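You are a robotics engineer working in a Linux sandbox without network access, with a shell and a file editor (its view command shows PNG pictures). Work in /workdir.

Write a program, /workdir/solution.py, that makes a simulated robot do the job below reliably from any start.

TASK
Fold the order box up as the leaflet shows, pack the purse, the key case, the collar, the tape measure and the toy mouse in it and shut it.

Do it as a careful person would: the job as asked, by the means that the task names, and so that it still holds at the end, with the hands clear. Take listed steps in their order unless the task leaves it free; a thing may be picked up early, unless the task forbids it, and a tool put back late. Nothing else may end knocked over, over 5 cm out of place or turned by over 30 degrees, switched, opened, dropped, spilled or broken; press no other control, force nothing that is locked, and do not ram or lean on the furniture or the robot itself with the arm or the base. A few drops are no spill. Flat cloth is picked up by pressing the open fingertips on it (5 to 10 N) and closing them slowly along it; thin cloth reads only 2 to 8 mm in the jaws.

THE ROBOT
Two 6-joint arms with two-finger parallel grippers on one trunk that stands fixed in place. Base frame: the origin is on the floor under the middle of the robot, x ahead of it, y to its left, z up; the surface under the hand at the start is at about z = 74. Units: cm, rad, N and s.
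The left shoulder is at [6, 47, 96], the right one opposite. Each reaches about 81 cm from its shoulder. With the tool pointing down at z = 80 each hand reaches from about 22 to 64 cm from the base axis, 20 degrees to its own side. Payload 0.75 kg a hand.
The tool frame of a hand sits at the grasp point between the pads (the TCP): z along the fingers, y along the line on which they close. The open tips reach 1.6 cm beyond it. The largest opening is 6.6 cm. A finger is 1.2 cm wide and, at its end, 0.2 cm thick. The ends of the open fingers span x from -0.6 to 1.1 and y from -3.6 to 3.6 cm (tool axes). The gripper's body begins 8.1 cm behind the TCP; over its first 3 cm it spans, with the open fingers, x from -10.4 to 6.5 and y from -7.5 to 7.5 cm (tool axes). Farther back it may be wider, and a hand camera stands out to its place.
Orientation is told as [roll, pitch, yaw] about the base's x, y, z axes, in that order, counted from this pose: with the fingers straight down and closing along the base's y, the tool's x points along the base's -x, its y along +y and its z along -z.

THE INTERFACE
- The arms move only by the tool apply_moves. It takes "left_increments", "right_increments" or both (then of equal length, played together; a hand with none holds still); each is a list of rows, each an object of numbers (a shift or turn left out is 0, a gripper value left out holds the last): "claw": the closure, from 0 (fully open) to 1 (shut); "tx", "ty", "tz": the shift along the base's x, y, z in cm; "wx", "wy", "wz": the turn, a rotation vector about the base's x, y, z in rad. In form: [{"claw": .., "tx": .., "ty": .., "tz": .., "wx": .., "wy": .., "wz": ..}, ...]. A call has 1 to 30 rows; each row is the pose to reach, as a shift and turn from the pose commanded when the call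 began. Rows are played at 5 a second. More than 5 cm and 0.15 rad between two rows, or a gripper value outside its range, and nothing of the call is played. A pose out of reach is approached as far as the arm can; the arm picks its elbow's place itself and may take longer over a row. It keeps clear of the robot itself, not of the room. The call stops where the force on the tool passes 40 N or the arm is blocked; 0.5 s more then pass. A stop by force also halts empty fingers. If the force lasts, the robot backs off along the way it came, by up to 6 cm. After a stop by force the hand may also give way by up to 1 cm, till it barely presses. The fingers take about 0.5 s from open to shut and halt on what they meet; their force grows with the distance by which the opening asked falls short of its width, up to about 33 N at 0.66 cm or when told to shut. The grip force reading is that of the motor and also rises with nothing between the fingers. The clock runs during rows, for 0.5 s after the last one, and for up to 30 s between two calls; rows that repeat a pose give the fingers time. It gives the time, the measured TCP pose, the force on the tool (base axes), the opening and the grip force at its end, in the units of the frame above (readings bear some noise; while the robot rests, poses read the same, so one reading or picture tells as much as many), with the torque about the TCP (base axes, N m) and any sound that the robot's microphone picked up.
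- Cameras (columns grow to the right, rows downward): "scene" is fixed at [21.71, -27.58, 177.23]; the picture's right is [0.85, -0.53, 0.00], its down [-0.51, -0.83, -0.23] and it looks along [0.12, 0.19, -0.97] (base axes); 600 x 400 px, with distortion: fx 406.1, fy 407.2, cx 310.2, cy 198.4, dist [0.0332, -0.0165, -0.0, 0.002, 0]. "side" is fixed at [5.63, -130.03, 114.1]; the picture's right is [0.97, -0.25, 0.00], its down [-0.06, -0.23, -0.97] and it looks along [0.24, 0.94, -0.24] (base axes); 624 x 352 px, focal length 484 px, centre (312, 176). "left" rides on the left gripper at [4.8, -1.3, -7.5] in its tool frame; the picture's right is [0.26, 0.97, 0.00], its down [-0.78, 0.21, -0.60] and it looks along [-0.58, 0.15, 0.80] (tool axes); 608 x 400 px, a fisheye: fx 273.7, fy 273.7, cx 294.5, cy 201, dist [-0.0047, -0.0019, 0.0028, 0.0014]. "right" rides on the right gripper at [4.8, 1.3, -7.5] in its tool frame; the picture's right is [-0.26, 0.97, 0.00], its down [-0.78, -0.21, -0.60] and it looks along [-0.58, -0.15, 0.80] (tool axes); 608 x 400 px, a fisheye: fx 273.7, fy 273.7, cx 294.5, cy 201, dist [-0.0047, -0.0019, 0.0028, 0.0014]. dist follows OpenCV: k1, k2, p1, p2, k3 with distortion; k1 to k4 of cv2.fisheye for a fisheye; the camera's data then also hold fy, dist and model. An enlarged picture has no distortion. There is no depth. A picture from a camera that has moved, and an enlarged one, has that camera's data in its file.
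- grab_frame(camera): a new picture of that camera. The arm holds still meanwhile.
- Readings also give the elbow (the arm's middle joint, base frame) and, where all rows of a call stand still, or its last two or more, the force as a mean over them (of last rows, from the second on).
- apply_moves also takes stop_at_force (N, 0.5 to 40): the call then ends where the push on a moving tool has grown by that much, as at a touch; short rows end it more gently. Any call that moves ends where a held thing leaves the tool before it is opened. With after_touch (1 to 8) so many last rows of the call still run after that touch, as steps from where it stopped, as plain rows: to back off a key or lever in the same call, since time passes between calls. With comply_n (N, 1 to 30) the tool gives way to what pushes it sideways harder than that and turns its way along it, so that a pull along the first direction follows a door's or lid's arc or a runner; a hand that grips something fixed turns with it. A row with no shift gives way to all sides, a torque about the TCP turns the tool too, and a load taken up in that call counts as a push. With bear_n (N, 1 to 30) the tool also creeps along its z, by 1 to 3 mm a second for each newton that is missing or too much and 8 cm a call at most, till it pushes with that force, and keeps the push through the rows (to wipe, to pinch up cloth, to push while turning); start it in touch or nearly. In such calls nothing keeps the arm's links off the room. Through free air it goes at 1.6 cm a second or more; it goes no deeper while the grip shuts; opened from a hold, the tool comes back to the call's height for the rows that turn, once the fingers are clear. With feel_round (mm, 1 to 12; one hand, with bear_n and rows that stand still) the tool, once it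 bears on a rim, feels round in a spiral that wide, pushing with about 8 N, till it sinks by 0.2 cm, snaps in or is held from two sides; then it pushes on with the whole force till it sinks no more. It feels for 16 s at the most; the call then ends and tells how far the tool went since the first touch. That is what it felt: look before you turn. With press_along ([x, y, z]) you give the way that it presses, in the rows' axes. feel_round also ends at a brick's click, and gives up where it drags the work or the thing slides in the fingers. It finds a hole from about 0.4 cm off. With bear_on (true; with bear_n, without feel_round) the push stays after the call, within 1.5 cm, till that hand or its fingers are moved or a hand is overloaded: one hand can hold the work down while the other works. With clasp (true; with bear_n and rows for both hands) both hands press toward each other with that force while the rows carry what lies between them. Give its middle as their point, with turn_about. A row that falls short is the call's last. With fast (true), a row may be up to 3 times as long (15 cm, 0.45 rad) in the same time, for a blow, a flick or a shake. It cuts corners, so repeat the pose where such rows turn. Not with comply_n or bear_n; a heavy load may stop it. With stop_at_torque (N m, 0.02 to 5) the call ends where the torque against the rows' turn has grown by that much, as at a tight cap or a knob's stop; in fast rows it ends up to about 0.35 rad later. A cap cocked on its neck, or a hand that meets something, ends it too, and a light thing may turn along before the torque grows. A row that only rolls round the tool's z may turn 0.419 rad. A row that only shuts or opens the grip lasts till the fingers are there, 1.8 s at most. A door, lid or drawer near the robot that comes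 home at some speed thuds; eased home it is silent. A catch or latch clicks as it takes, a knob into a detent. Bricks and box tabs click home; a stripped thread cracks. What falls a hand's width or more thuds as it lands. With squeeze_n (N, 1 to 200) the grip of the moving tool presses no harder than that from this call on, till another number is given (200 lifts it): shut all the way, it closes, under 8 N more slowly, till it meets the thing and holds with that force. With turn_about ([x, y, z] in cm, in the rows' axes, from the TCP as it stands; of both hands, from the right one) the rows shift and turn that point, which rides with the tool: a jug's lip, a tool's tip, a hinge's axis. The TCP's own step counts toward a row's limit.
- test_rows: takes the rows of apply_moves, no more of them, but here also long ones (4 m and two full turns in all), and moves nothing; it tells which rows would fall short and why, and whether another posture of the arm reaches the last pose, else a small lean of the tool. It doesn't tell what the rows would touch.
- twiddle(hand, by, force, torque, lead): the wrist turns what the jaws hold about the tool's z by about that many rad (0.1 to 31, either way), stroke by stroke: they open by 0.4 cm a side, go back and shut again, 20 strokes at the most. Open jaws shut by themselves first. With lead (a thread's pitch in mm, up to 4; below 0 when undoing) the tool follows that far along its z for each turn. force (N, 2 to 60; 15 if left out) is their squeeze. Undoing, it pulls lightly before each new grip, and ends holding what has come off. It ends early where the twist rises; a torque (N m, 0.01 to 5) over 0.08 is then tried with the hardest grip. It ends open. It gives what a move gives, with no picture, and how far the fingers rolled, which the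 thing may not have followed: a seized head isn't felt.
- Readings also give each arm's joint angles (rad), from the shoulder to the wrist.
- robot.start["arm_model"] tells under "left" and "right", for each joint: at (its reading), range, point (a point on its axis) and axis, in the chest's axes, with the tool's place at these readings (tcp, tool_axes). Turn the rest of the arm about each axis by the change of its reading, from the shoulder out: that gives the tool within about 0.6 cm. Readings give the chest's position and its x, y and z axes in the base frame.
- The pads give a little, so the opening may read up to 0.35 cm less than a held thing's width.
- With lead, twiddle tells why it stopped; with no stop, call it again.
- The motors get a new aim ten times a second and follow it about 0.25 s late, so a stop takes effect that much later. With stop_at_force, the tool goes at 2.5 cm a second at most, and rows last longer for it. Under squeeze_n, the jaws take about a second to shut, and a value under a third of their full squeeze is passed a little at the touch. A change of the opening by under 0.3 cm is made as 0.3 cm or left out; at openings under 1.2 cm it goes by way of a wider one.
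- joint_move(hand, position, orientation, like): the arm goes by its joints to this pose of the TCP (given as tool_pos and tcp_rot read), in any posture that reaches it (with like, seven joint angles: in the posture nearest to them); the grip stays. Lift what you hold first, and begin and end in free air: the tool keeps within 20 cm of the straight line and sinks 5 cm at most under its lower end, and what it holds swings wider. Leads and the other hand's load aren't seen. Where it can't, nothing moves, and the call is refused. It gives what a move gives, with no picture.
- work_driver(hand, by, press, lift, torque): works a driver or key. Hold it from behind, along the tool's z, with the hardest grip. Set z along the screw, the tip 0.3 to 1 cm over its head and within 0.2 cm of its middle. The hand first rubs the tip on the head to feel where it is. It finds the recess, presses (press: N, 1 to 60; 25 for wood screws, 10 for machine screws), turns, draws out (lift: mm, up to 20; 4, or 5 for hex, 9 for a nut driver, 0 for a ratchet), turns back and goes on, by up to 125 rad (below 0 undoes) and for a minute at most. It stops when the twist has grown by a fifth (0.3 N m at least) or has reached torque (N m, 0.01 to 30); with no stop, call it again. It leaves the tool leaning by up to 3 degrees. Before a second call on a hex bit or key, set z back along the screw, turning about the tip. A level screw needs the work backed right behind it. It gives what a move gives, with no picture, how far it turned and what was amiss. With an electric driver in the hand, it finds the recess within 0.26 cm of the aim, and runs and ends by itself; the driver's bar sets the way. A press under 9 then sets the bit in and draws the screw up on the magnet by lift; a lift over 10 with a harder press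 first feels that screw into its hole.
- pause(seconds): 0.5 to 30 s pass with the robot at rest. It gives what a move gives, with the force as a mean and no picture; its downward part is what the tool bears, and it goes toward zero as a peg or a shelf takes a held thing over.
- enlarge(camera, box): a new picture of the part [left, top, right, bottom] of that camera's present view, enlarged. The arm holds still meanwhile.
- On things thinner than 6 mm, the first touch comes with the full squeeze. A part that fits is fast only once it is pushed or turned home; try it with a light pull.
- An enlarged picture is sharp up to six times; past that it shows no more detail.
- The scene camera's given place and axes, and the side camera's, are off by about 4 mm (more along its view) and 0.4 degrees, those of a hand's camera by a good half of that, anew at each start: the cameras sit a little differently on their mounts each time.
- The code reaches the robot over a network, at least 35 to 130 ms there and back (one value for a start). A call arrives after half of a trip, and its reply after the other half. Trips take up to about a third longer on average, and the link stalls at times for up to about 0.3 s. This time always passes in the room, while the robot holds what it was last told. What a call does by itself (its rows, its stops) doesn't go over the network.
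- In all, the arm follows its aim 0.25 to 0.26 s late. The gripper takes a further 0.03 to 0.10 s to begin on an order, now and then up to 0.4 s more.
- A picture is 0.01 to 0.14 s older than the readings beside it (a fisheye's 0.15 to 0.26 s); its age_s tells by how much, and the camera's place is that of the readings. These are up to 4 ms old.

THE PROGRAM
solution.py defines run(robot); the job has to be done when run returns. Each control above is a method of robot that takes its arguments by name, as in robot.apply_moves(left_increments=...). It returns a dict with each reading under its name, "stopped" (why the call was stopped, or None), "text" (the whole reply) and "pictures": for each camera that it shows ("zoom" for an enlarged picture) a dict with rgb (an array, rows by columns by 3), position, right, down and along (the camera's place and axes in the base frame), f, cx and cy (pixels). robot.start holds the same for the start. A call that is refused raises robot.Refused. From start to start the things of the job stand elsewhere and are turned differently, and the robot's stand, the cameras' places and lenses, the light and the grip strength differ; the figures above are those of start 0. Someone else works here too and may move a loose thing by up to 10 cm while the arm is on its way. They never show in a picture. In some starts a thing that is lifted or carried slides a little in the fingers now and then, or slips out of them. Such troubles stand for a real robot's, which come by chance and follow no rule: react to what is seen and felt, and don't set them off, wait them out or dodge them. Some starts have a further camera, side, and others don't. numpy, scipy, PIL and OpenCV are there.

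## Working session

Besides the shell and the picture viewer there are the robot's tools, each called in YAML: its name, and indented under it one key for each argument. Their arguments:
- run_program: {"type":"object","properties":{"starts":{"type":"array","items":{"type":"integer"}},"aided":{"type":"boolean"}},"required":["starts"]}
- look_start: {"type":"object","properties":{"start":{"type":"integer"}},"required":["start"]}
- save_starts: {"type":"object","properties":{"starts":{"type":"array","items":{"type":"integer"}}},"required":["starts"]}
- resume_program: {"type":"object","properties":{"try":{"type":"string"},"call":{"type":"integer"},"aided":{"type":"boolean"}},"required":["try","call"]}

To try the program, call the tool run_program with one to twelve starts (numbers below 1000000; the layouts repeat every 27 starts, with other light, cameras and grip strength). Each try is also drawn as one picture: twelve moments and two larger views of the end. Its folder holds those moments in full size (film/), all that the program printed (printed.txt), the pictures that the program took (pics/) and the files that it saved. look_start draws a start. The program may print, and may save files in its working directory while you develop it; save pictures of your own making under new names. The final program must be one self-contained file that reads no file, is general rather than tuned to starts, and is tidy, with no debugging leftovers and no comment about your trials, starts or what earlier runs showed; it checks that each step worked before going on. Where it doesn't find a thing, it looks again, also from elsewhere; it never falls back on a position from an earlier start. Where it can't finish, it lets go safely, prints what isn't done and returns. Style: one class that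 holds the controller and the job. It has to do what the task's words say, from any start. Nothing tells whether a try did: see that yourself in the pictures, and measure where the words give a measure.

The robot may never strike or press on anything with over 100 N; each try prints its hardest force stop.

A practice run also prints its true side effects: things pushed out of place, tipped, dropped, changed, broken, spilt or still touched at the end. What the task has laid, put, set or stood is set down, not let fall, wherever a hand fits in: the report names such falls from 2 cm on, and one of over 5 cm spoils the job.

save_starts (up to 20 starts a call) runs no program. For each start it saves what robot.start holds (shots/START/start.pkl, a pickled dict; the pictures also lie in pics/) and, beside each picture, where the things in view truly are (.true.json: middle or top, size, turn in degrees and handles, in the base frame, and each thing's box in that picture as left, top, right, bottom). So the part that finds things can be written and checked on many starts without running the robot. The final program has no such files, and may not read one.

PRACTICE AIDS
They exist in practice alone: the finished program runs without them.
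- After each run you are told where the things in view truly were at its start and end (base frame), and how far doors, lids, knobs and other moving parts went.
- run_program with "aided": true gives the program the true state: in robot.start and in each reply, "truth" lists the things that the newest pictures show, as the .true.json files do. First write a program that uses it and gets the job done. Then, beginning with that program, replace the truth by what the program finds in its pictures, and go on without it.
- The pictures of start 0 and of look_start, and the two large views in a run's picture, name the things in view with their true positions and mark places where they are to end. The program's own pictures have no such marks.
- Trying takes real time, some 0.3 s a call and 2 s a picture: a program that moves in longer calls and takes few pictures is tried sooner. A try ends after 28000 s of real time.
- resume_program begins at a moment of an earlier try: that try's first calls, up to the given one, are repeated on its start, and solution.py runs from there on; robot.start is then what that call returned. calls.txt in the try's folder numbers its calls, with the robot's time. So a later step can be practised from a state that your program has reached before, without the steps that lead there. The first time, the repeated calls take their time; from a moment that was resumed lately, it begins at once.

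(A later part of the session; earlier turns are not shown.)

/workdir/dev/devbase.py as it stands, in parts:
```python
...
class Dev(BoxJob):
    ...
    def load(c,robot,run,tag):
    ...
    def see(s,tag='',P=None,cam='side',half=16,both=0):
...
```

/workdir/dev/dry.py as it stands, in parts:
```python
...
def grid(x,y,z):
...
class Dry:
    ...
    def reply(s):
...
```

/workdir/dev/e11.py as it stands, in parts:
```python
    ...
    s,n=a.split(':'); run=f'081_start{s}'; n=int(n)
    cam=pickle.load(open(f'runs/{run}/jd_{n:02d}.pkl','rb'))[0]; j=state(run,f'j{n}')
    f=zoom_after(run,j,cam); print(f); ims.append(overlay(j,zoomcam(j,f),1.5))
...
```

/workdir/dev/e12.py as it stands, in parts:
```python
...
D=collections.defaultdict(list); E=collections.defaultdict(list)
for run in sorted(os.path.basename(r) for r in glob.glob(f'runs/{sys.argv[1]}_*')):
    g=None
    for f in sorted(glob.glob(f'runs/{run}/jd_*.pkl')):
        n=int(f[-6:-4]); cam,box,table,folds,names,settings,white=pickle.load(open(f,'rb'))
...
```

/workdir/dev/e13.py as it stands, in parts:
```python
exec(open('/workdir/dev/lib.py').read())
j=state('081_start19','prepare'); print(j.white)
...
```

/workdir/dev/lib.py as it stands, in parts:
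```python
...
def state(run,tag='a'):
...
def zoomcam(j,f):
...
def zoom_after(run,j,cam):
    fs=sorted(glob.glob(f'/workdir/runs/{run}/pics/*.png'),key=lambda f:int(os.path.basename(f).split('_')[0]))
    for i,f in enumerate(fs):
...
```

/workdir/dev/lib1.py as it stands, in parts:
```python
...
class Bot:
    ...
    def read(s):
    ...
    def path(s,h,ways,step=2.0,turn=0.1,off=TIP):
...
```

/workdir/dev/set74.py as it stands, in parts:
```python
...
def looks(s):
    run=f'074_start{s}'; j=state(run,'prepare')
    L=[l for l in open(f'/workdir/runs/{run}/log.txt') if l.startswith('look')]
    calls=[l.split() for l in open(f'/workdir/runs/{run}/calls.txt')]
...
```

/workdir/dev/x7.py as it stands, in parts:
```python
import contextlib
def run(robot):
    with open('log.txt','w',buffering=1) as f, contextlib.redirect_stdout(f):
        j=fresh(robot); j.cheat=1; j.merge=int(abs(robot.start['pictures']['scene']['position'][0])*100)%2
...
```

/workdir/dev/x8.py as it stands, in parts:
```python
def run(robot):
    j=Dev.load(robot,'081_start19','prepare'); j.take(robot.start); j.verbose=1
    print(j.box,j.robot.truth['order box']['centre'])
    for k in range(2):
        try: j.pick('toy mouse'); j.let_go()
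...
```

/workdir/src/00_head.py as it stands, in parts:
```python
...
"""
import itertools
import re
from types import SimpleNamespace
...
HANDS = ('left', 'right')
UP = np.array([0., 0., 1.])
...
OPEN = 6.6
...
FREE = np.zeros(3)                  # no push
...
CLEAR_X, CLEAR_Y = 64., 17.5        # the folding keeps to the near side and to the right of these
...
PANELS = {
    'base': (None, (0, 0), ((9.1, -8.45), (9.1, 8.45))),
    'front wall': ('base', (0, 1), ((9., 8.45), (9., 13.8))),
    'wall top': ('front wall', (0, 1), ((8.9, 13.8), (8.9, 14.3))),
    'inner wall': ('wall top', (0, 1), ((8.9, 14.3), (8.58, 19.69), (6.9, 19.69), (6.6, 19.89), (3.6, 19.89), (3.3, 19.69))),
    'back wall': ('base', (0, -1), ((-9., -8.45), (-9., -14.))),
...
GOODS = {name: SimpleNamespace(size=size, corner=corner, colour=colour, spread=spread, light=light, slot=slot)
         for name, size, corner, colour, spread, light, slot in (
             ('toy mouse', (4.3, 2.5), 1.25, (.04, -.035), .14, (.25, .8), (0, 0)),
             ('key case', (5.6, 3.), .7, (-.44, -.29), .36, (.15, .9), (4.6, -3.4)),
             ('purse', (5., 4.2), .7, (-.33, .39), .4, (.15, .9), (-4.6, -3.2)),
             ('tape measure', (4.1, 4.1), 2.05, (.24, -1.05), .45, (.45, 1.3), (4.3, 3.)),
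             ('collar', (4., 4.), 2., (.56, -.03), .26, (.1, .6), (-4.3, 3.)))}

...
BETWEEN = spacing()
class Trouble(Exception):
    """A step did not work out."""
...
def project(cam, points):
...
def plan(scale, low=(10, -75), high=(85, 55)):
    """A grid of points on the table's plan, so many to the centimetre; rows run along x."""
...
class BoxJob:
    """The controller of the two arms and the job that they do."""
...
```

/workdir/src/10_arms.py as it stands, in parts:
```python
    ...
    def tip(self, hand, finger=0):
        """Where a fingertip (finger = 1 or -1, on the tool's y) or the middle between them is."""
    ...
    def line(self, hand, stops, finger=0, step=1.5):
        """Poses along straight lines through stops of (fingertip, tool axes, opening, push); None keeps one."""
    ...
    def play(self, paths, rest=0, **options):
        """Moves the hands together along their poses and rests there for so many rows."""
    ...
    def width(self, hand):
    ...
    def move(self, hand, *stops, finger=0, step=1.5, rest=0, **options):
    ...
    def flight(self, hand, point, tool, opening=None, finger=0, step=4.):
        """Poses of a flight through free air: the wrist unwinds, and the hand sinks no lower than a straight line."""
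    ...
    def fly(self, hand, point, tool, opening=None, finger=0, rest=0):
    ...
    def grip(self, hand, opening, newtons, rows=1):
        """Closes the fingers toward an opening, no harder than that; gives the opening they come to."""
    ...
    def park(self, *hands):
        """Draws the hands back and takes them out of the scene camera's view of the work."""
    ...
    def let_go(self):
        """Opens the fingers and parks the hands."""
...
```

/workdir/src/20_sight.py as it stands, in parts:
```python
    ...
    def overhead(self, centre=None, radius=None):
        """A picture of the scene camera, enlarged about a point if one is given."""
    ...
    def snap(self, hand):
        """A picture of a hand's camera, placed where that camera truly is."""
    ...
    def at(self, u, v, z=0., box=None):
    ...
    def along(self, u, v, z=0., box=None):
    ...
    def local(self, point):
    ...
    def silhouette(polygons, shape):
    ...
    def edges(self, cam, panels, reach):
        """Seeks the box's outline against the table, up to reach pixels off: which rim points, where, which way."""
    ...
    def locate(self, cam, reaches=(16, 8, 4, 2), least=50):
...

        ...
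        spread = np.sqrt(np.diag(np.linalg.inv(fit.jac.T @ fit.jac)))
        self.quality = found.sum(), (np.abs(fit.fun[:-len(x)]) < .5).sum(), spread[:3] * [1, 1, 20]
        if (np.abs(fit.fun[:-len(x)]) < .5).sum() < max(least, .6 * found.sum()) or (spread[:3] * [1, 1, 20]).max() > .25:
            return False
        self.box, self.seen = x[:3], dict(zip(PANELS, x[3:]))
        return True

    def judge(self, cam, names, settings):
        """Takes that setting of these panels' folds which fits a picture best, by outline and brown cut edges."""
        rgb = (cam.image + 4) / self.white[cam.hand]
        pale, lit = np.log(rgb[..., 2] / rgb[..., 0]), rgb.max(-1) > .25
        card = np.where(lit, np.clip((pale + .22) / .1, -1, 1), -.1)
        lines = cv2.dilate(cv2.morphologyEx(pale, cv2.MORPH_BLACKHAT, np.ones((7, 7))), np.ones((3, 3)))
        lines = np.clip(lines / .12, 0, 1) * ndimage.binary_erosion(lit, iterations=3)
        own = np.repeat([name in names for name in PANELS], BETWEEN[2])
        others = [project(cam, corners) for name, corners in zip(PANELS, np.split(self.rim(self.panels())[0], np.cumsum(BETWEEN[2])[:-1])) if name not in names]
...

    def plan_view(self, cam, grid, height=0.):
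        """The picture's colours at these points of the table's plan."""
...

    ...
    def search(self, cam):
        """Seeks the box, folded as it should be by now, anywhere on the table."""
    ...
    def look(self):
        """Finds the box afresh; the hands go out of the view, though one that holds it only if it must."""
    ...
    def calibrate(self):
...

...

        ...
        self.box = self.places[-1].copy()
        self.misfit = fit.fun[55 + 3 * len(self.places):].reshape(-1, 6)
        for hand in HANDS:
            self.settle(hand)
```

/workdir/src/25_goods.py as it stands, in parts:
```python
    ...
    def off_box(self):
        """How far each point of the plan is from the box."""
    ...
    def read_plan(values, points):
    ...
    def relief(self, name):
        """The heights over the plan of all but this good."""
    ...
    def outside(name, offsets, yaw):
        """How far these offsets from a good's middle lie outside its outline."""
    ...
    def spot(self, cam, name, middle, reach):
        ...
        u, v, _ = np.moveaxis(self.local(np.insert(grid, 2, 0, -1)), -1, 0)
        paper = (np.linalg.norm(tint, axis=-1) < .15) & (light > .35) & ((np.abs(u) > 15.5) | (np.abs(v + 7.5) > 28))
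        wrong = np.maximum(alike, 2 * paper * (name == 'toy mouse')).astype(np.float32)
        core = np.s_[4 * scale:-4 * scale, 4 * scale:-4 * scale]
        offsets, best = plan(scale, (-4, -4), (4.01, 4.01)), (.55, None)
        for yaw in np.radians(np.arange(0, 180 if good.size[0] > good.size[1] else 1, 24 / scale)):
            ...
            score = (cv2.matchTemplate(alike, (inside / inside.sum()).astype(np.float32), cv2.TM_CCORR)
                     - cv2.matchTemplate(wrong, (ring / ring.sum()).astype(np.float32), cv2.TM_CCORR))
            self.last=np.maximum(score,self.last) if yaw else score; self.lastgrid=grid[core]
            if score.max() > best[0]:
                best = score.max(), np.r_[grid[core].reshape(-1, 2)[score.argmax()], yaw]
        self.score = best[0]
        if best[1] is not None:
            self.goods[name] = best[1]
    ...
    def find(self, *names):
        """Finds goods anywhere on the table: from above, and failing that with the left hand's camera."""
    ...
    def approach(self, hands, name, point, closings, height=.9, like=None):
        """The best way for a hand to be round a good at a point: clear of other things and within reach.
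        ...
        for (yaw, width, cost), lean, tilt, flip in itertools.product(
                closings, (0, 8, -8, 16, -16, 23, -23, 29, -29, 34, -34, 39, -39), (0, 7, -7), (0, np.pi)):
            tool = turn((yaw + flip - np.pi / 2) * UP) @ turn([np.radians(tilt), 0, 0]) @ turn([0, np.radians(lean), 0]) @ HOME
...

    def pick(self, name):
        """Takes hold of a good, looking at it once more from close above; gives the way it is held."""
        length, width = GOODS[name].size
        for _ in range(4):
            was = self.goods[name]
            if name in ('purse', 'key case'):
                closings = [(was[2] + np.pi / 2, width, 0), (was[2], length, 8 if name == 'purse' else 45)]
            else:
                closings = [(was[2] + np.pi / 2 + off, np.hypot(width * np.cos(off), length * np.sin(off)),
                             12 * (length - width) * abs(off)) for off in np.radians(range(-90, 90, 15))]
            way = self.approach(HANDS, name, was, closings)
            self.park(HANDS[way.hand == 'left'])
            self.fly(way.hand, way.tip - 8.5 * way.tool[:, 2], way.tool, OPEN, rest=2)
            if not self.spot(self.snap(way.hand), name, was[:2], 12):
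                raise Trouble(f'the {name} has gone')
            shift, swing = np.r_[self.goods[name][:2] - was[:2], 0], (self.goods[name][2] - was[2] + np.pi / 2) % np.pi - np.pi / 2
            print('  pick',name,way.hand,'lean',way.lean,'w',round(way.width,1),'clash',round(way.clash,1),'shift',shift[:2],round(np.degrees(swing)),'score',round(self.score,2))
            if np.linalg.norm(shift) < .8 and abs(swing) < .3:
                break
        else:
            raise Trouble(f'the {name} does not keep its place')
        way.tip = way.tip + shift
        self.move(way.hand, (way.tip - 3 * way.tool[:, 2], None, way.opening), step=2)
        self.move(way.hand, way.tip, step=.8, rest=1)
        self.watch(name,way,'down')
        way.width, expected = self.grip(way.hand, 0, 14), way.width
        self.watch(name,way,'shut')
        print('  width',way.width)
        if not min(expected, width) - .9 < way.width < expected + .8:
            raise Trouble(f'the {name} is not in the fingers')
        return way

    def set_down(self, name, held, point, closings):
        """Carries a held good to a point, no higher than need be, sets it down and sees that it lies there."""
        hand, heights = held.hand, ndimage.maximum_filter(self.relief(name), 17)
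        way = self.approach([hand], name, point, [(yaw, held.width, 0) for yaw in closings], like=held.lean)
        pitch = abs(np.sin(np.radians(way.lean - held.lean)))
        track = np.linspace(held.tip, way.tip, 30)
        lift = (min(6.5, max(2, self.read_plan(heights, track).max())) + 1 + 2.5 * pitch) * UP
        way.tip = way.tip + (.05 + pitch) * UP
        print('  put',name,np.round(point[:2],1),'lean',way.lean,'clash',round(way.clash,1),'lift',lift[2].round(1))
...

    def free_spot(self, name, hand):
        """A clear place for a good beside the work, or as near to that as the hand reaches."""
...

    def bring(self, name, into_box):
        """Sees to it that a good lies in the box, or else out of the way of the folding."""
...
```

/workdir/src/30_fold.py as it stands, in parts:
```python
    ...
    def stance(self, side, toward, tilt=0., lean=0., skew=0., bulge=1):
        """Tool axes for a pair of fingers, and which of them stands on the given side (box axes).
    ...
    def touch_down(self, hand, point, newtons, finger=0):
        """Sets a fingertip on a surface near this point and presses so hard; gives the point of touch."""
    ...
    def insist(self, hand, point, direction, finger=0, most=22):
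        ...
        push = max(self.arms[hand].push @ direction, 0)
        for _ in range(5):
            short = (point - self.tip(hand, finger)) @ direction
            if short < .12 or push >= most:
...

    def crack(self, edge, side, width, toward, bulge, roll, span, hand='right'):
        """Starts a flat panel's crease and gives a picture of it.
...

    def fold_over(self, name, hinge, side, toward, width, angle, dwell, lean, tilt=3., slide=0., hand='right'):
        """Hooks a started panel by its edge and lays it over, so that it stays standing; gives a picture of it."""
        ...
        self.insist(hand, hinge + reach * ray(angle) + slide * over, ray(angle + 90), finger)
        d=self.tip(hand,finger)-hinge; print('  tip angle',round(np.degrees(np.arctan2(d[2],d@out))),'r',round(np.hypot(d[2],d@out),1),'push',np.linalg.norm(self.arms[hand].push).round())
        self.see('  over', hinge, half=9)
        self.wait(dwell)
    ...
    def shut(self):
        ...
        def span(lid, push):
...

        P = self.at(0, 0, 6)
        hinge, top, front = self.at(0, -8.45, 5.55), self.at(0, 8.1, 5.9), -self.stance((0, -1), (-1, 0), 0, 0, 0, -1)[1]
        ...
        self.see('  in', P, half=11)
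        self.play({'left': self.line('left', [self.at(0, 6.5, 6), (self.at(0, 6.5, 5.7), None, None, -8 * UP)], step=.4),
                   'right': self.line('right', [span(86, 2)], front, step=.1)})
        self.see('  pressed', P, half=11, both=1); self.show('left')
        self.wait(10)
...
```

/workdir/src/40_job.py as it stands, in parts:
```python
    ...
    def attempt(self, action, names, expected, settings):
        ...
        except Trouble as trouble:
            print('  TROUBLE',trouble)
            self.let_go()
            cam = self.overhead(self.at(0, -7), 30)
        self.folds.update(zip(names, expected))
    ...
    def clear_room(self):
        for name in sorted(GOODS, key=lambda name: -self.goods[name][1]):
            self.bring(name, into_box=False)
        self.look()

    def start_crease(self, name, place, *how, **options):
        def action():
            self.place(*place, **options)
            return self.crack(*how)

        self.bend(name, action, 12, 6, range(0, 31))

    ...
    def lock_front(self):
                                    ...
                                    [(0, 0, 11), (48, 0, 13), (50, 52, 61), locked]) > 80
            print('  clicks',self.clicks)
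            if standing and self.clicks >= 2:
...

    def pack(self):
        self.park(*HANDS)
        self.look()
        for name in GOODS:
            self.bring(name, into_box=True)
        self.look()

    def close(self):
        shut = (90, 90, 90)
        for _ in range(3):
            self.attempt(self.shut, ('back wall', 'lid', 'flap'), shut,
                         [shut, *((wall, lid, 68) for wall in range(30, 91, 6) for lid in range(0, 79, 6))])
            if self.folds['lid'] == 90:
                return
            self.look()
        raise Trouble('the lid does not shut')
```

View /workdir/dev/v.png

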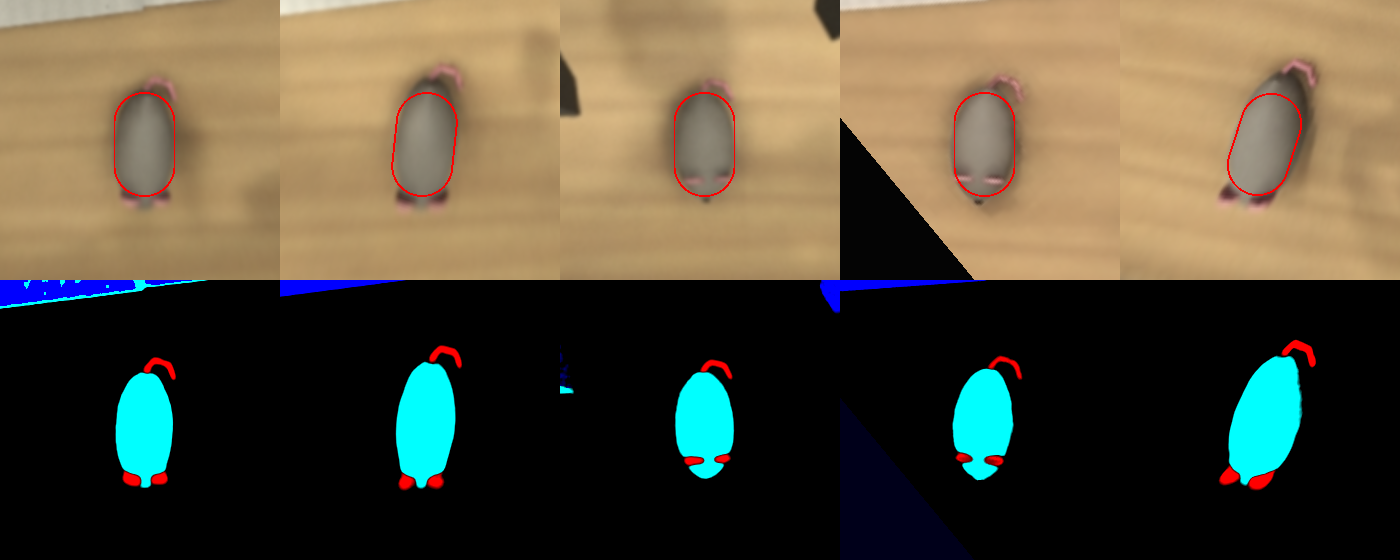

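```bash
cd /workdir; cp -r src dev/src_086; python3 - <<'E'
import re
# ---------------- fold
s=open('src/30_fold.py').read()
i=s.index('    def crack(self'); k=s.index('    def fold_over(')
s=s[:i]+'''    def crack(self, edge, side, width, toward, bulge, roll, span, bite, hand='right'):
        """Starts a flat panel's crease and gives a picture of it.

        One fingertip pins the card behind the crease, the other bites on the cut edge, and the hand rolls
        over the first.  A short first stroke leaves the edge a little off the table for a better bite.
        """
        def tool(tilt):
            return self.stance(side, toward, tilt, 0, 0, bulge)[0]

        def roll_to(*tilts, opening=None, rest=0):
            arm.opening = self.width(hand)
            pivot = np.r_[self.tip(hand, -outer)[:2], self.table + .25]
            self.move(hand, *((pivot, tool(tilt), opening, press) for tilt in tilts), finger=-outer, step=9, rest=rest)
            log.append(self.width(hand))  #D

        def twist():
            return np.cross(out, UP) @ self.reply[hand + '_torque']

        arm, out, outer = self.arms[hand], self.along(*side), self.stance(side, toward, 0, 0, 0, bulge)[1]
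        spot, press = self.at(*edge, .1) + .4 * out, -22 * UP - 2 * out
        self.fly(hand, spot + 6 * UP - out, tool(3.4), min(OPEN, width + span), outer)
        self.touch_down(hand, spot, 13, outer)
        self.move(hand, (spot - .6 * out, None, None, -14 * UP - 4 * out), finger=outer, step=.3)
        log = [self.tip(hand, outer)[2] - self.table]  #D
        spot, level = np.r_[self.tip(hand, outer)[:2], spot[2]], 2.7
        self.move(hand, (spot, None, None, press), (spot, tool(level)), finger=outer)
        press = press - np.clip(24 - np.linalg.norm(self.reply[hand + '_ft_force']), 0, 9) * UP     # friction takes its share
        self.move(hand, (spot, None, None, press), finger=outer)
        first = twist()
        while level > -.5 and twist() > max(first - .4, -.35):      # till the inner fingertip takes the load
            level -= .3
            self.move(hand, (spot, tool(level)), finger=outer)
        log += [level, -press[2], self.width(hand)]  #D
        self.grip(hand, width - .1, 8)
        roll_to(level - .8, level - 1.6)
        roll_to(level - 1.6, opening=min(OPEN, self.width(hand) + .45), rest=3)
        roll_to(level - .7, level + .2)
        self.grip(hand, width - .3, bite)
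        log.append(self.width(hand))  #D
        roll_to(*(level - np.array([.5, 1.2, 2, 3, 4])))
        roll_to(*np.linspace(-4.5, -13, 7))
        roll_to(*np.linspace(-15, -roll, 9), rest=6)
        print('  crack', bite, np.round(log, 2), 'g', self.reply[hand + '_grip_force'], 'F', np.linalg.norm(self.reply[hand + '_ft_force']).round())  #D
        pivot = self.tip(hand, -outer)
        self.move(hand, (pivot, None, min(OPEN, arm.opening + .5), FREE), (pivot + .8 * UP, None, OPEN),
                  pivot + 7 * UP - 6 * out, finger=-outer)
        self.grip(hand, OPEN, 200)
        return self.snap(hand)

'''+s[k:]
out=[]
for l in s.split('\n'):
    t=l.strip()
    if t.startswith(('self.see(','d=self.tip','P = self.at')) and not t.endswith('#D'): l+='  #D'
    out.append(l)
s='\n'.join(out)
s=s.replace("""        self.play({'left': self.line('left', [self.at(0, 6.5, 6), (self.at(0, 6.5, 5.7), None, None, -8 * UP)], step=.4),
                   'right': self.line('right', [span(86, 2)], front, step=.1)})
""","""        self.play({'left': self.line('left', [self.at(0, 6.5, 6), (self.at(0, 6.5, 5.6), None, None, -2 * UP)], step=.4),
                   'right': self.line('right', [span(85, 2)], front, step=.1)})
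        self.insist('left', self.at(0, 6.5, 5.6), -UP, most=10)
""")
open('src/30_fold.py','w').write(s)

# ---------------- goods
s=open('src/25_goods.py').read()
s=s.replace("""        paper = (np.linalg.norm(tint, axis=-1) < .15) & (light > .35) & ((np.abs(u) > 15.5) | (np.abs(v + 7.5) > 28))
        wrong = np.maximum(alike, 2 * paper * (name == 'toy mouse')).astype(np.float32)
        core = np.s_[4 * scale:-4 * scale, 4 * scale:-4 * scale]
""","""        core, wrong, doubt = np.s_[4 * scale:-4 * scale, 4 * scale:-4 * scale], alike, 0
        if name == 'toy mouse':     # unlike the grey things on a leaflet, and shadows on the card, it has pink ears
            paper = (np.linalg.norm(tint, axis=-1) < .15) & (light > .35) & ((np.abs(u) > 15.5) | (np.abs(v + 7.5) > 28))
            pink = np.clip((tint - [.12, -.12]) / .08, 0, 1).prod(-1)
            wrong = np.maximum(alike, 2 * paper).astype(np.float32)
            doubt = .3 * (1 - ndimage.maximum_filter(pink, 5 * scale)[core])
""")
s=s.replace("""                     - cv2.matchTemplate(wrong, (ring / ring.sum()).astype(np.float32), cv2.TM_CCORR))
            self.last=np.maximum(score,self.last) if yaw else score; self.lastgrid=grid[core]
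""","""                     - cv2.matchTemplate(wrong, (ring / ring.sum()).astype(np.float32), cv2.TM_CCORR) - doubt)
""")
s=s.replace("        self.score = best[0]\n","        self.score = best[0]  #D\n")
s=s.replace("""closings, (0, 8, -8, 16, -16, 23, -23, 29, -29, 34, -34, 39, -39), (0, 7, -7), (0, np.pi)):""",
"""closings, (0, 8, -8, 16, -16, 23, -23, 29, -29, 34, -34, 39, -39, -44), (0, 7, -7, 14, -14), (0, np.pi)):""")
i=s.index('    def pick(self'); k=s.index('    def free_spot(')
s=s[:i]+'''    def pick(self, name):
        """Takes hold of a good, looking at it once more from close above; gives the way it is held."""
        was, (length, width) = self.goods[name], GOODS[name].size
        across = was[2] + np.pi / 2
        closings = {'purse': [(across, width, 0), (was[2], length, 8)],
                    'key case': [(across, width, 0), (was[2], length, 45)],
                    'toy mouse': [(across + off, width + 2 * off ** 2, 250 * off ** 2) for off in (0, .2, -.2, .45, -.45)]}
        way = self.approach(HANDS, name, was, closings.get(name, [(yaw, width, 0) for yaw in np.arange(12) * np.pi / 12]))
        self.fly(way.hand, way.tip - 8.5 * way.tool[:, 2], way.tool, OPEN, rest=2)
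        cam = self.snap(way.hand)
        seen = self.spot(cam, name, was[:2], 5)
        shift, swing = np.r_[self.goods[name][:2] - was[:2], 0], np.sin(self.goods[name][2] - was[2])
        steep = np.linalg.norm(cam.position[:2] - was[:2]) < .55 * (cam.position[2] - self.table)
        print('  pick', name, way.hand, 'lean', way.lean, 'w', round(way.width, 1), 'clash', round(way.clash, 1), 'shift', shift[:2], round(swing * 57), 'score', round(self.score, 2), 'steep' * int(steep))  #D
        if not seen or np.linalg.norm(shift) > (1 if steep else 1.8) or abs(swing) > (.3 if steep else .5):
            raise Trouble(f'the {name} has moved')
        way.tip = way.tip + shift * steep       # a slanting view is less exact than that from overhead
        self.move(way.hand, (way.tip - 3 * way.tool[:, 2], None, way.opening), step=2)
        self.move(way.hand, way.tip, step=.8, rest=1)
        self.watch(name, way, 'down')  #D
        way.width, expected = self.grip(way.hand, 0, 8 if name == 'toy mouse' else 14, 2), way.width
        print('  width', way.width)  #D
        if not min(expected, width) - .7 < way.width < expected + .8:
            raise Trouble(f'the {name} is not in the fingers')
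        return way

    def set_down(self, name, held, point, closings):
        """Carries a held good to a point, no higher than need be, and sets it down."""
        hand, heights = held.hand, ndimage.maximum_filter(self.relief(name), 17)
        way = self.approach([hand], name, point, [(yaw, held.width, 0) for yaw in closings], like=held.lean)
        pitch = abs(np.sin(np.radians(way.lean - held.lean)))
        track = np.linspace(held.tip, way.tip, 30)
        lift = (min(6.5, max(2, self.read_plan(heights, track).max())) + 1 + 2.5 * pitch) * UP
        way.tip = way.tip + (.05 + pitch) * UP
        print('  put', name, np.round(point[:2], 1), 'lean', way.lean, 'clash', round(way.clash, 1), 'lift', lift[2].round(1))  #D
        self.carrying = True
        self.move(hand, held.tip + lift, step=1.2)
        self.play({hand: self.flight(hand, way.tip + lift, way.tool, step=2.5)})
        self.move(hand, way.tip + 1.2 * UP, step=1.5)
        self.move(hand, (way.tip, None, None, -1.5 * UP), step=.5, rest=1)
        self.carrying = False
        self.goods[name][:2] = point[:2]
        self.grip(hand, min(OPEN, held.width + 1.1), 200, 2)
        self.move(hand, (way.tip - 3 * way.tool[:, 2], None, None, FREE), way.tip - 6 * way.tool[:, 2],
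                  (way.tip - 9 * way.tool[:, 2], None, OPEN))

'''+s[k:]
i=s.index('    def bring(self')
s=s[:i]+'''    def lies_right(self, name, in_box):
        """Looks for a good and for the box; True if it lies in the box, or else out of the way of the folding."""
        self.park(*HANDS)
        if in_box:
            self.look()
        was = self.goods[name][:2]
        if not self.spot(self.overhead(np.r_[was, self.table], 13), name, was, 10):
            self.find(name)
            self.park(*HANDS)
        x, y, yaw = self.goods[name]
        print('  see', name, self.goods[name][:2] - was, round(self.score, 2))  #D
        if not in_box:
            return (y > CLEAR_Y or x > CLEAR_X) and self.read_plan(self.off_box(), np.array([[x, y]])) > 2.6
        rim = plan(4, (-3, -3), (3, 3))
        u, v, _ = self.local(np.insert(rim[self.outside(name, rim, yaw) < 0] + [x, y], 2, 0, -1)).T
        return np.abs(u).max() < 8.2 and -8.2 < v.min() and v.max() < 7.2

    def bring(self, name, into_box):
        """Sees to it that a good lies in the box, or else out of the way of the folding."""
        for _ in range(10):
            if self.lies_right(name, into_box):
                return
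            try:
                held = self.pick(name)
                if into_box and held.hand == 'left' and held.width < 5.2:
                    across = self.box[2] + (0 if name == 'toy mouse' else np.pi / 2)
                    self.set_down(name, held, self.at(*GOODS[name].slot), [across])
                else:
                    self.set_down(name, held, self.free_spot(name, held.hand), np.radians(range(0, 180, 20)))
            except Trouble as trouble:
                self.recover(trouble)
        raise Trouble(f'the {name} is not {"in the box" if into_box else "out of the way"}')

'''
open('src/25_goods.py','w').write(s)

s=open('src/00_head.py').read()
s=s.replace("(4.3, 3.))","(4.3, 2.7))").replace("(-4.3, 3.))","(-4.3, 2.7))")
open('src/00_head.py','w').write(s)

s=open('src/10_arms.py').read()
s=s.rstrip('\n')+'''

    def recover(self, trouble):
        print(f'Trying again, as {trouble}.')
        self.let_go()

'''
open('src/10_arms.py','w').write(s)

s=open('src/20_sight.py').read()
s=s.replace("""        self.quality = found.sum(), (np.abs(fit.fun[:-len(x)]) < .5).sum(), spread[:3] * [1, 1, 20]
""","""        self.quality = found.sum(), (np.abs(fit.fun[:-len(x)]) < .5).sum(), spread[:3] * [1, 1, 20]  #D
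""")
s=s.replace("""        self.box, self.seen = x[:3], dict(zip(PANELS, x[3:]))
""","""        self.box = x[:3]
        self.seen = dict(zip(PANELS, x[3:]))  #D
""")
s=s.replace("reshape(-1, 6)\n        for hand in HANDS:","reshape(-1, 6)  #D\n        for hand in HANDS:")
i=s.index("        own = np.repeat([name in names"); k=s.index("    def plan_view")
s=s[:i]+'''        if 'ear' in names[0]:       # an ear shows against the base, while the box's own outline would mislead
            lines *= ndimage.binary_erosion(self.silhouette(outlines([0]), card.shape), iterations=7)
        scores = []
        for setting in settings:
            polygons = outlines(setting)
            own = np.concatenate([polygon for name, polygon in zip(PANELS, polygons) if name in names])
            scores.append((card * self.silhouette(polygons, card.shape)).sum()
                          + 30 * ndimage.map_coordinates(lines, own.T[::-1], order=1).sum())
        self.folds.update(zip(names, settings[np.argmax(scores)]))

'''+s[k:]
s=s.replace('''by outline and brown cut edges."""
''','''by outline and brown cut edges."""
        def outlines(setting):
            panels = self.panels(folds={**self.folds, **dict(zip(names, setting))}.values())
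            return np.split(project(cam, self.rim(panels)[0]), np.cumsum(BETWEEN[2])[:-1])

''')
s=s.replace("self.silhouette(outlines([0]), card.shape)","self.silhouette(outlines([90]), card.shape)")
open('src/20_sight.py','w').write(s)

s=open('src/40_job.py').read()
s=s.replace("""            print('  TROUBLE',trouble)
            self.let_go()
""","""            self.recover(trouble)
""")
s=s.replace("        for _ in range(5):\n            if self.attempt(action, [name]","        for _ in range(9):\n            if self.attempt(action, [name]")
s=s.replace("""            return self.crack(*how)

""","""            return self.crack(*how, next(bites))

        bites = itertools.cycle((10, 13, 8))
        bites = itertools.cycle((10, 13, 8) if self.merge else (13, 10, 8))  #D
""")
s=s.replace("print('  clicks',self.clicks)","print('  clicks',self.clicks)  #D")
s=s.replace("""            self.bring(name, into_box=False)
        self.look()
""","""            self.bring(name, into_box=False)
        self.look()
""")
i=s.index("    def pack(self)")
s=s[:i]+'''    def pack(self):
        for name in [*GOODS, *GOODS]:       # the second round finds them all in place
            self.bring(name, into_box=True)

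    def close(self):
        names, shut, sprung = ('back wall', 'lid', 'flap'), (90, 90, 90), (48, 27, 70)
        for _ in range(4):
            self.attempt(self.shut, names, shut,
                         [shut, *((wall, lid, 70) for wall in range(30, 91, 6) for lid in range(0, 79, 6))])
            if self.folds['lid'] == 90:
                return
            if self.folds['lid'] < 60:
                self.folds.update(zip(names, sprung))
                self.search(self.overhead())
            self.look()
        raise Trouble('the lid does not shut')

    def work(self):
        steps = [('measure the arms', self.prepare), ('make room', self.clear_room), ('start the creases', self.start_creases),
                 ('raise the sides', self.raise_sides), ('turn the ears in', self.turn_ears),
                 ('lock the front wall', self.lock_front), ('fold the wings and the flap', self.ready_lid),
                 ('raise the back', self.raise_back), ('pack the goods', self.pack), ('shut the lid', self.close)]
        for done, (_, step) in enumerate(steps):
            try:
                step()
            except (Trouble, self.robot.Refused) as trouble:
                print(f'Stopped, as {trouble}. Still to do: {", ".join(what for what, _ in steps[done:])}.')
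                with contextlib.suppress(Trouble, self.robot.Refused):
                    self.let_go()
                return
        print('The box is folded, packed and shut.')

'''
open('src/40_job.py','w').write(s)
s=open('src/00_head.py').read()
s=s.replace("import itertools\n","import contextlib\nimport itertools\n")
open('src/00_head.py','w').write(s)
open('src/90_tail.py','w').write('''
def run(robot):
    BoxJob(robot).work()
''')
E
cat > dev/final.sh <<'E'
#!/bin/bash
cd /workdir; cat src/*.py | grep -v '#D$' > ${1:-solution.py}; python3 -m py_compile ${1:-solution.py}
E
chmod +x dev/final.sh; dev/final.sh /tmp/f.py; grep -n 'self.see\|self.show\|print(\|self.peek\|merge' /tmp/f.py; sed -n '/def judge/,/def plan_view/p' src/20_sight.py
cat > dev/e14.py <<'E'
exec(open('/workdir/dev/lib.py').read())
for run in sorted(os.path.basename(r) for r in glob.glob(f'runs/{sys.argv[1]}_*')):
    if not os.path.exists(f'runs/{run}/st_pack.pkl'): continue
    j=state(run,'pack'); log=open(f'runs/{run}/log.txt').read()
    n=max(int(f[-6:-4]) for f in glob.glob(f'runs/{run}/jd_*.pkl') if 'lid' not in pickle.load(open(f,'rb'))[4])+1
    cam=pickle.load(open(f'runs/{run}/jd_{n:02d}.pkl','rb'))[0]
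    fs=sorted(glob.glob(f'/workdir/runs/{run}/pics/*.png'),key=lambda f:int(os.path.basename(f).split('_')[0]))
    k=fs.index(zoom_after(run,j,cam))-2; z=zoomcam(j,fs[k]); out=[]
    for name in GOODS:
        was=j.goods[name].copy(); ok=j.spot(z,name,was[:2],10); out.append(f'{name[:5]} {j.score:.2f} {(j.goods[name]-was)[:2].round(1)}')
    print(run,os.path.basename(fs[k]),*out)
E
python3 dev/e14.py 081
```

```text
445:        print(f'Trying again, as {trouble}.')
1372:                print(f'Stopped, as {trouble}. Still to do: {", ".join(what for what, _ in steps[done:])}.')
1376:        print('The box is folded, packed and shut.')
    def judge(self, cam, names, settings):
        """Takes that setting of these panels' folds which fits a picture best, by outline and brown cut edges."""
        def outlines(setting):
            panels = self.panels(folds={**self.folds, **dict(zip(names, setting))}.values())
            return np.split(project(cam, self.rim(panels)[0]), np.cumsum(BETWEEN[2])[:-1])

        rgb = (cam.image + 4) / self.white[cam.hand]
        pale, lit = np.log(rgb[..., 2] / rgb[..., 0]), rgb.max(-1) > .25
        card = np.where(lit, np.clip((pale + .22) / .1, -1, 1), -.1)
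        lines = cv2.dilate(cv2.morphologyEx(pale, cv2.MORPH_BLACKHAT, np.ones((7, 7))), np.ones((3, 3)))
        lines = np.clip(lines / .12, 0, 1) * ndimage.binary_erosion(lit, iterations=3)
        if 'ear' in names[0]:       # an ear shows against the base, while the box's own outline would mislead
            lines *= ndimage.binary_erosion(self.silhouette(outlines([90]), card.shape), iterations=7)
        scores = []
        for setting in settings:
            polygons = outlines(setting)
            own = np.concatenate([polygon for name, polygon in zip(PANELS, polygons) if name in names])
            scores.append((card * self.silhouette(polygons, card.shape)).sum()
                          + 30 * ndimage.map_coordinates(lines, own.T[::-1], order=1).sum())
        self.folds.update(zip(names, settings[np.argmax(scores)]))

    def plan_view(self, cam, grid, height=0.):
081_start0 553_zoom.png toy m 0.57 [-7.6  7.7] key c 0.85 [0.  0.6] purse 0.87 [-0.1  0.5] tape  0.93 [0.  0.1] colla 0.84 [-0.1  0. ]
081_start11 571_zoom.png toy m 0.63 [-7.1  7.5] key c 0.88 [0.2 0.1] purse 0.91 [0.1 0.6] tape  0.92 [0.1 0.5] colla 0.89 [0.2 0. ]
081_start15 496_zoom.png toy m 0.55 [0. 0.] key c 0.88 [0.  0.6] purse 0.87 [-0.4 -0.2] tape  0.88 [-0.2  0.1] colla 0.88 [-0.2 -0.2]
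081_start16 523_zoom.png toy m 0.55 [0. 0.] key c 0.84 [-0.1  0.1] purse 0.87 [ 0.4 -0.1] tape  0.94 [ 0.2 -0.1] colla 0.88 [ 0.6 -0.1]
081_start2 611_zoom.png toy m 0.67 [8.9 7. ] key c 0.90 [0.4 0.4] purse 0.91 [0.1 0. ] tape  0.90 [0.2 0.2] colla 0.80 [0.2 0.1]
081_start21 517_zoom.png toy m 0.56 [-6.8  7.4] key c 0.86 [-0.1  0.5] purse 0.87 [-0.2  0.4] tape  0.94 [-0.1  0.1] colla 0.86 [-0.2  0. ]
081_start24 548_zoom.png toy m 0.62 [-7.6  7.4] key c 0.88 [-0.4  0.9] purse 0.91 [-0.2  0.5] tape  0.91 [-0.4  0.8] colla 0.77 [-0.4 -0.1]
081_start3 716_zoom.png toy m 0.55 [0. 0.] key c 0.88 [-0.2  1.8] purse 0.91 [-0.1  0.8] tape  0.91 [-0.1  0.8] colla 0.87 [ 0.  -0.1]
```

```bash
cd /workdir; ls; wc -l src/*.py; ls dev | head -100
```

```text
__pycache__
dev
k.pkl
pics
runs
shots
solution.py
src
start0
  195 src/00_head.py
  252 src/10_arms.py
  286 src/20_sight.py
  215 src/25_goods.py
  307 src/30_fold.py
  160 src/40_job.py
    3 src/90_tail.py
 1418 total
blank.png
col.py
devbase.py
dry.py
dry2.py
e1.py
e10.py
e11.py
e12.py
e13.py
e14.py
e2.py
e3.py
e4.py
e5.py
e6.py
e7.py
e8.py
e9.py
final.sh
fit0.py
fit1.py
fit2.py
kin.py
kin2.py
kinc.py
lay.py
lib.py
lib0.py
lib1.py
m0.png
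m1.png
m2.png
mk.sh
mont.py
set74.py
src_074
src_086
util.py
v.png
x1.py
x2.py
x3.py
x4.py
x5.py
x6.py
x7.py
x8.py
x9.py
```

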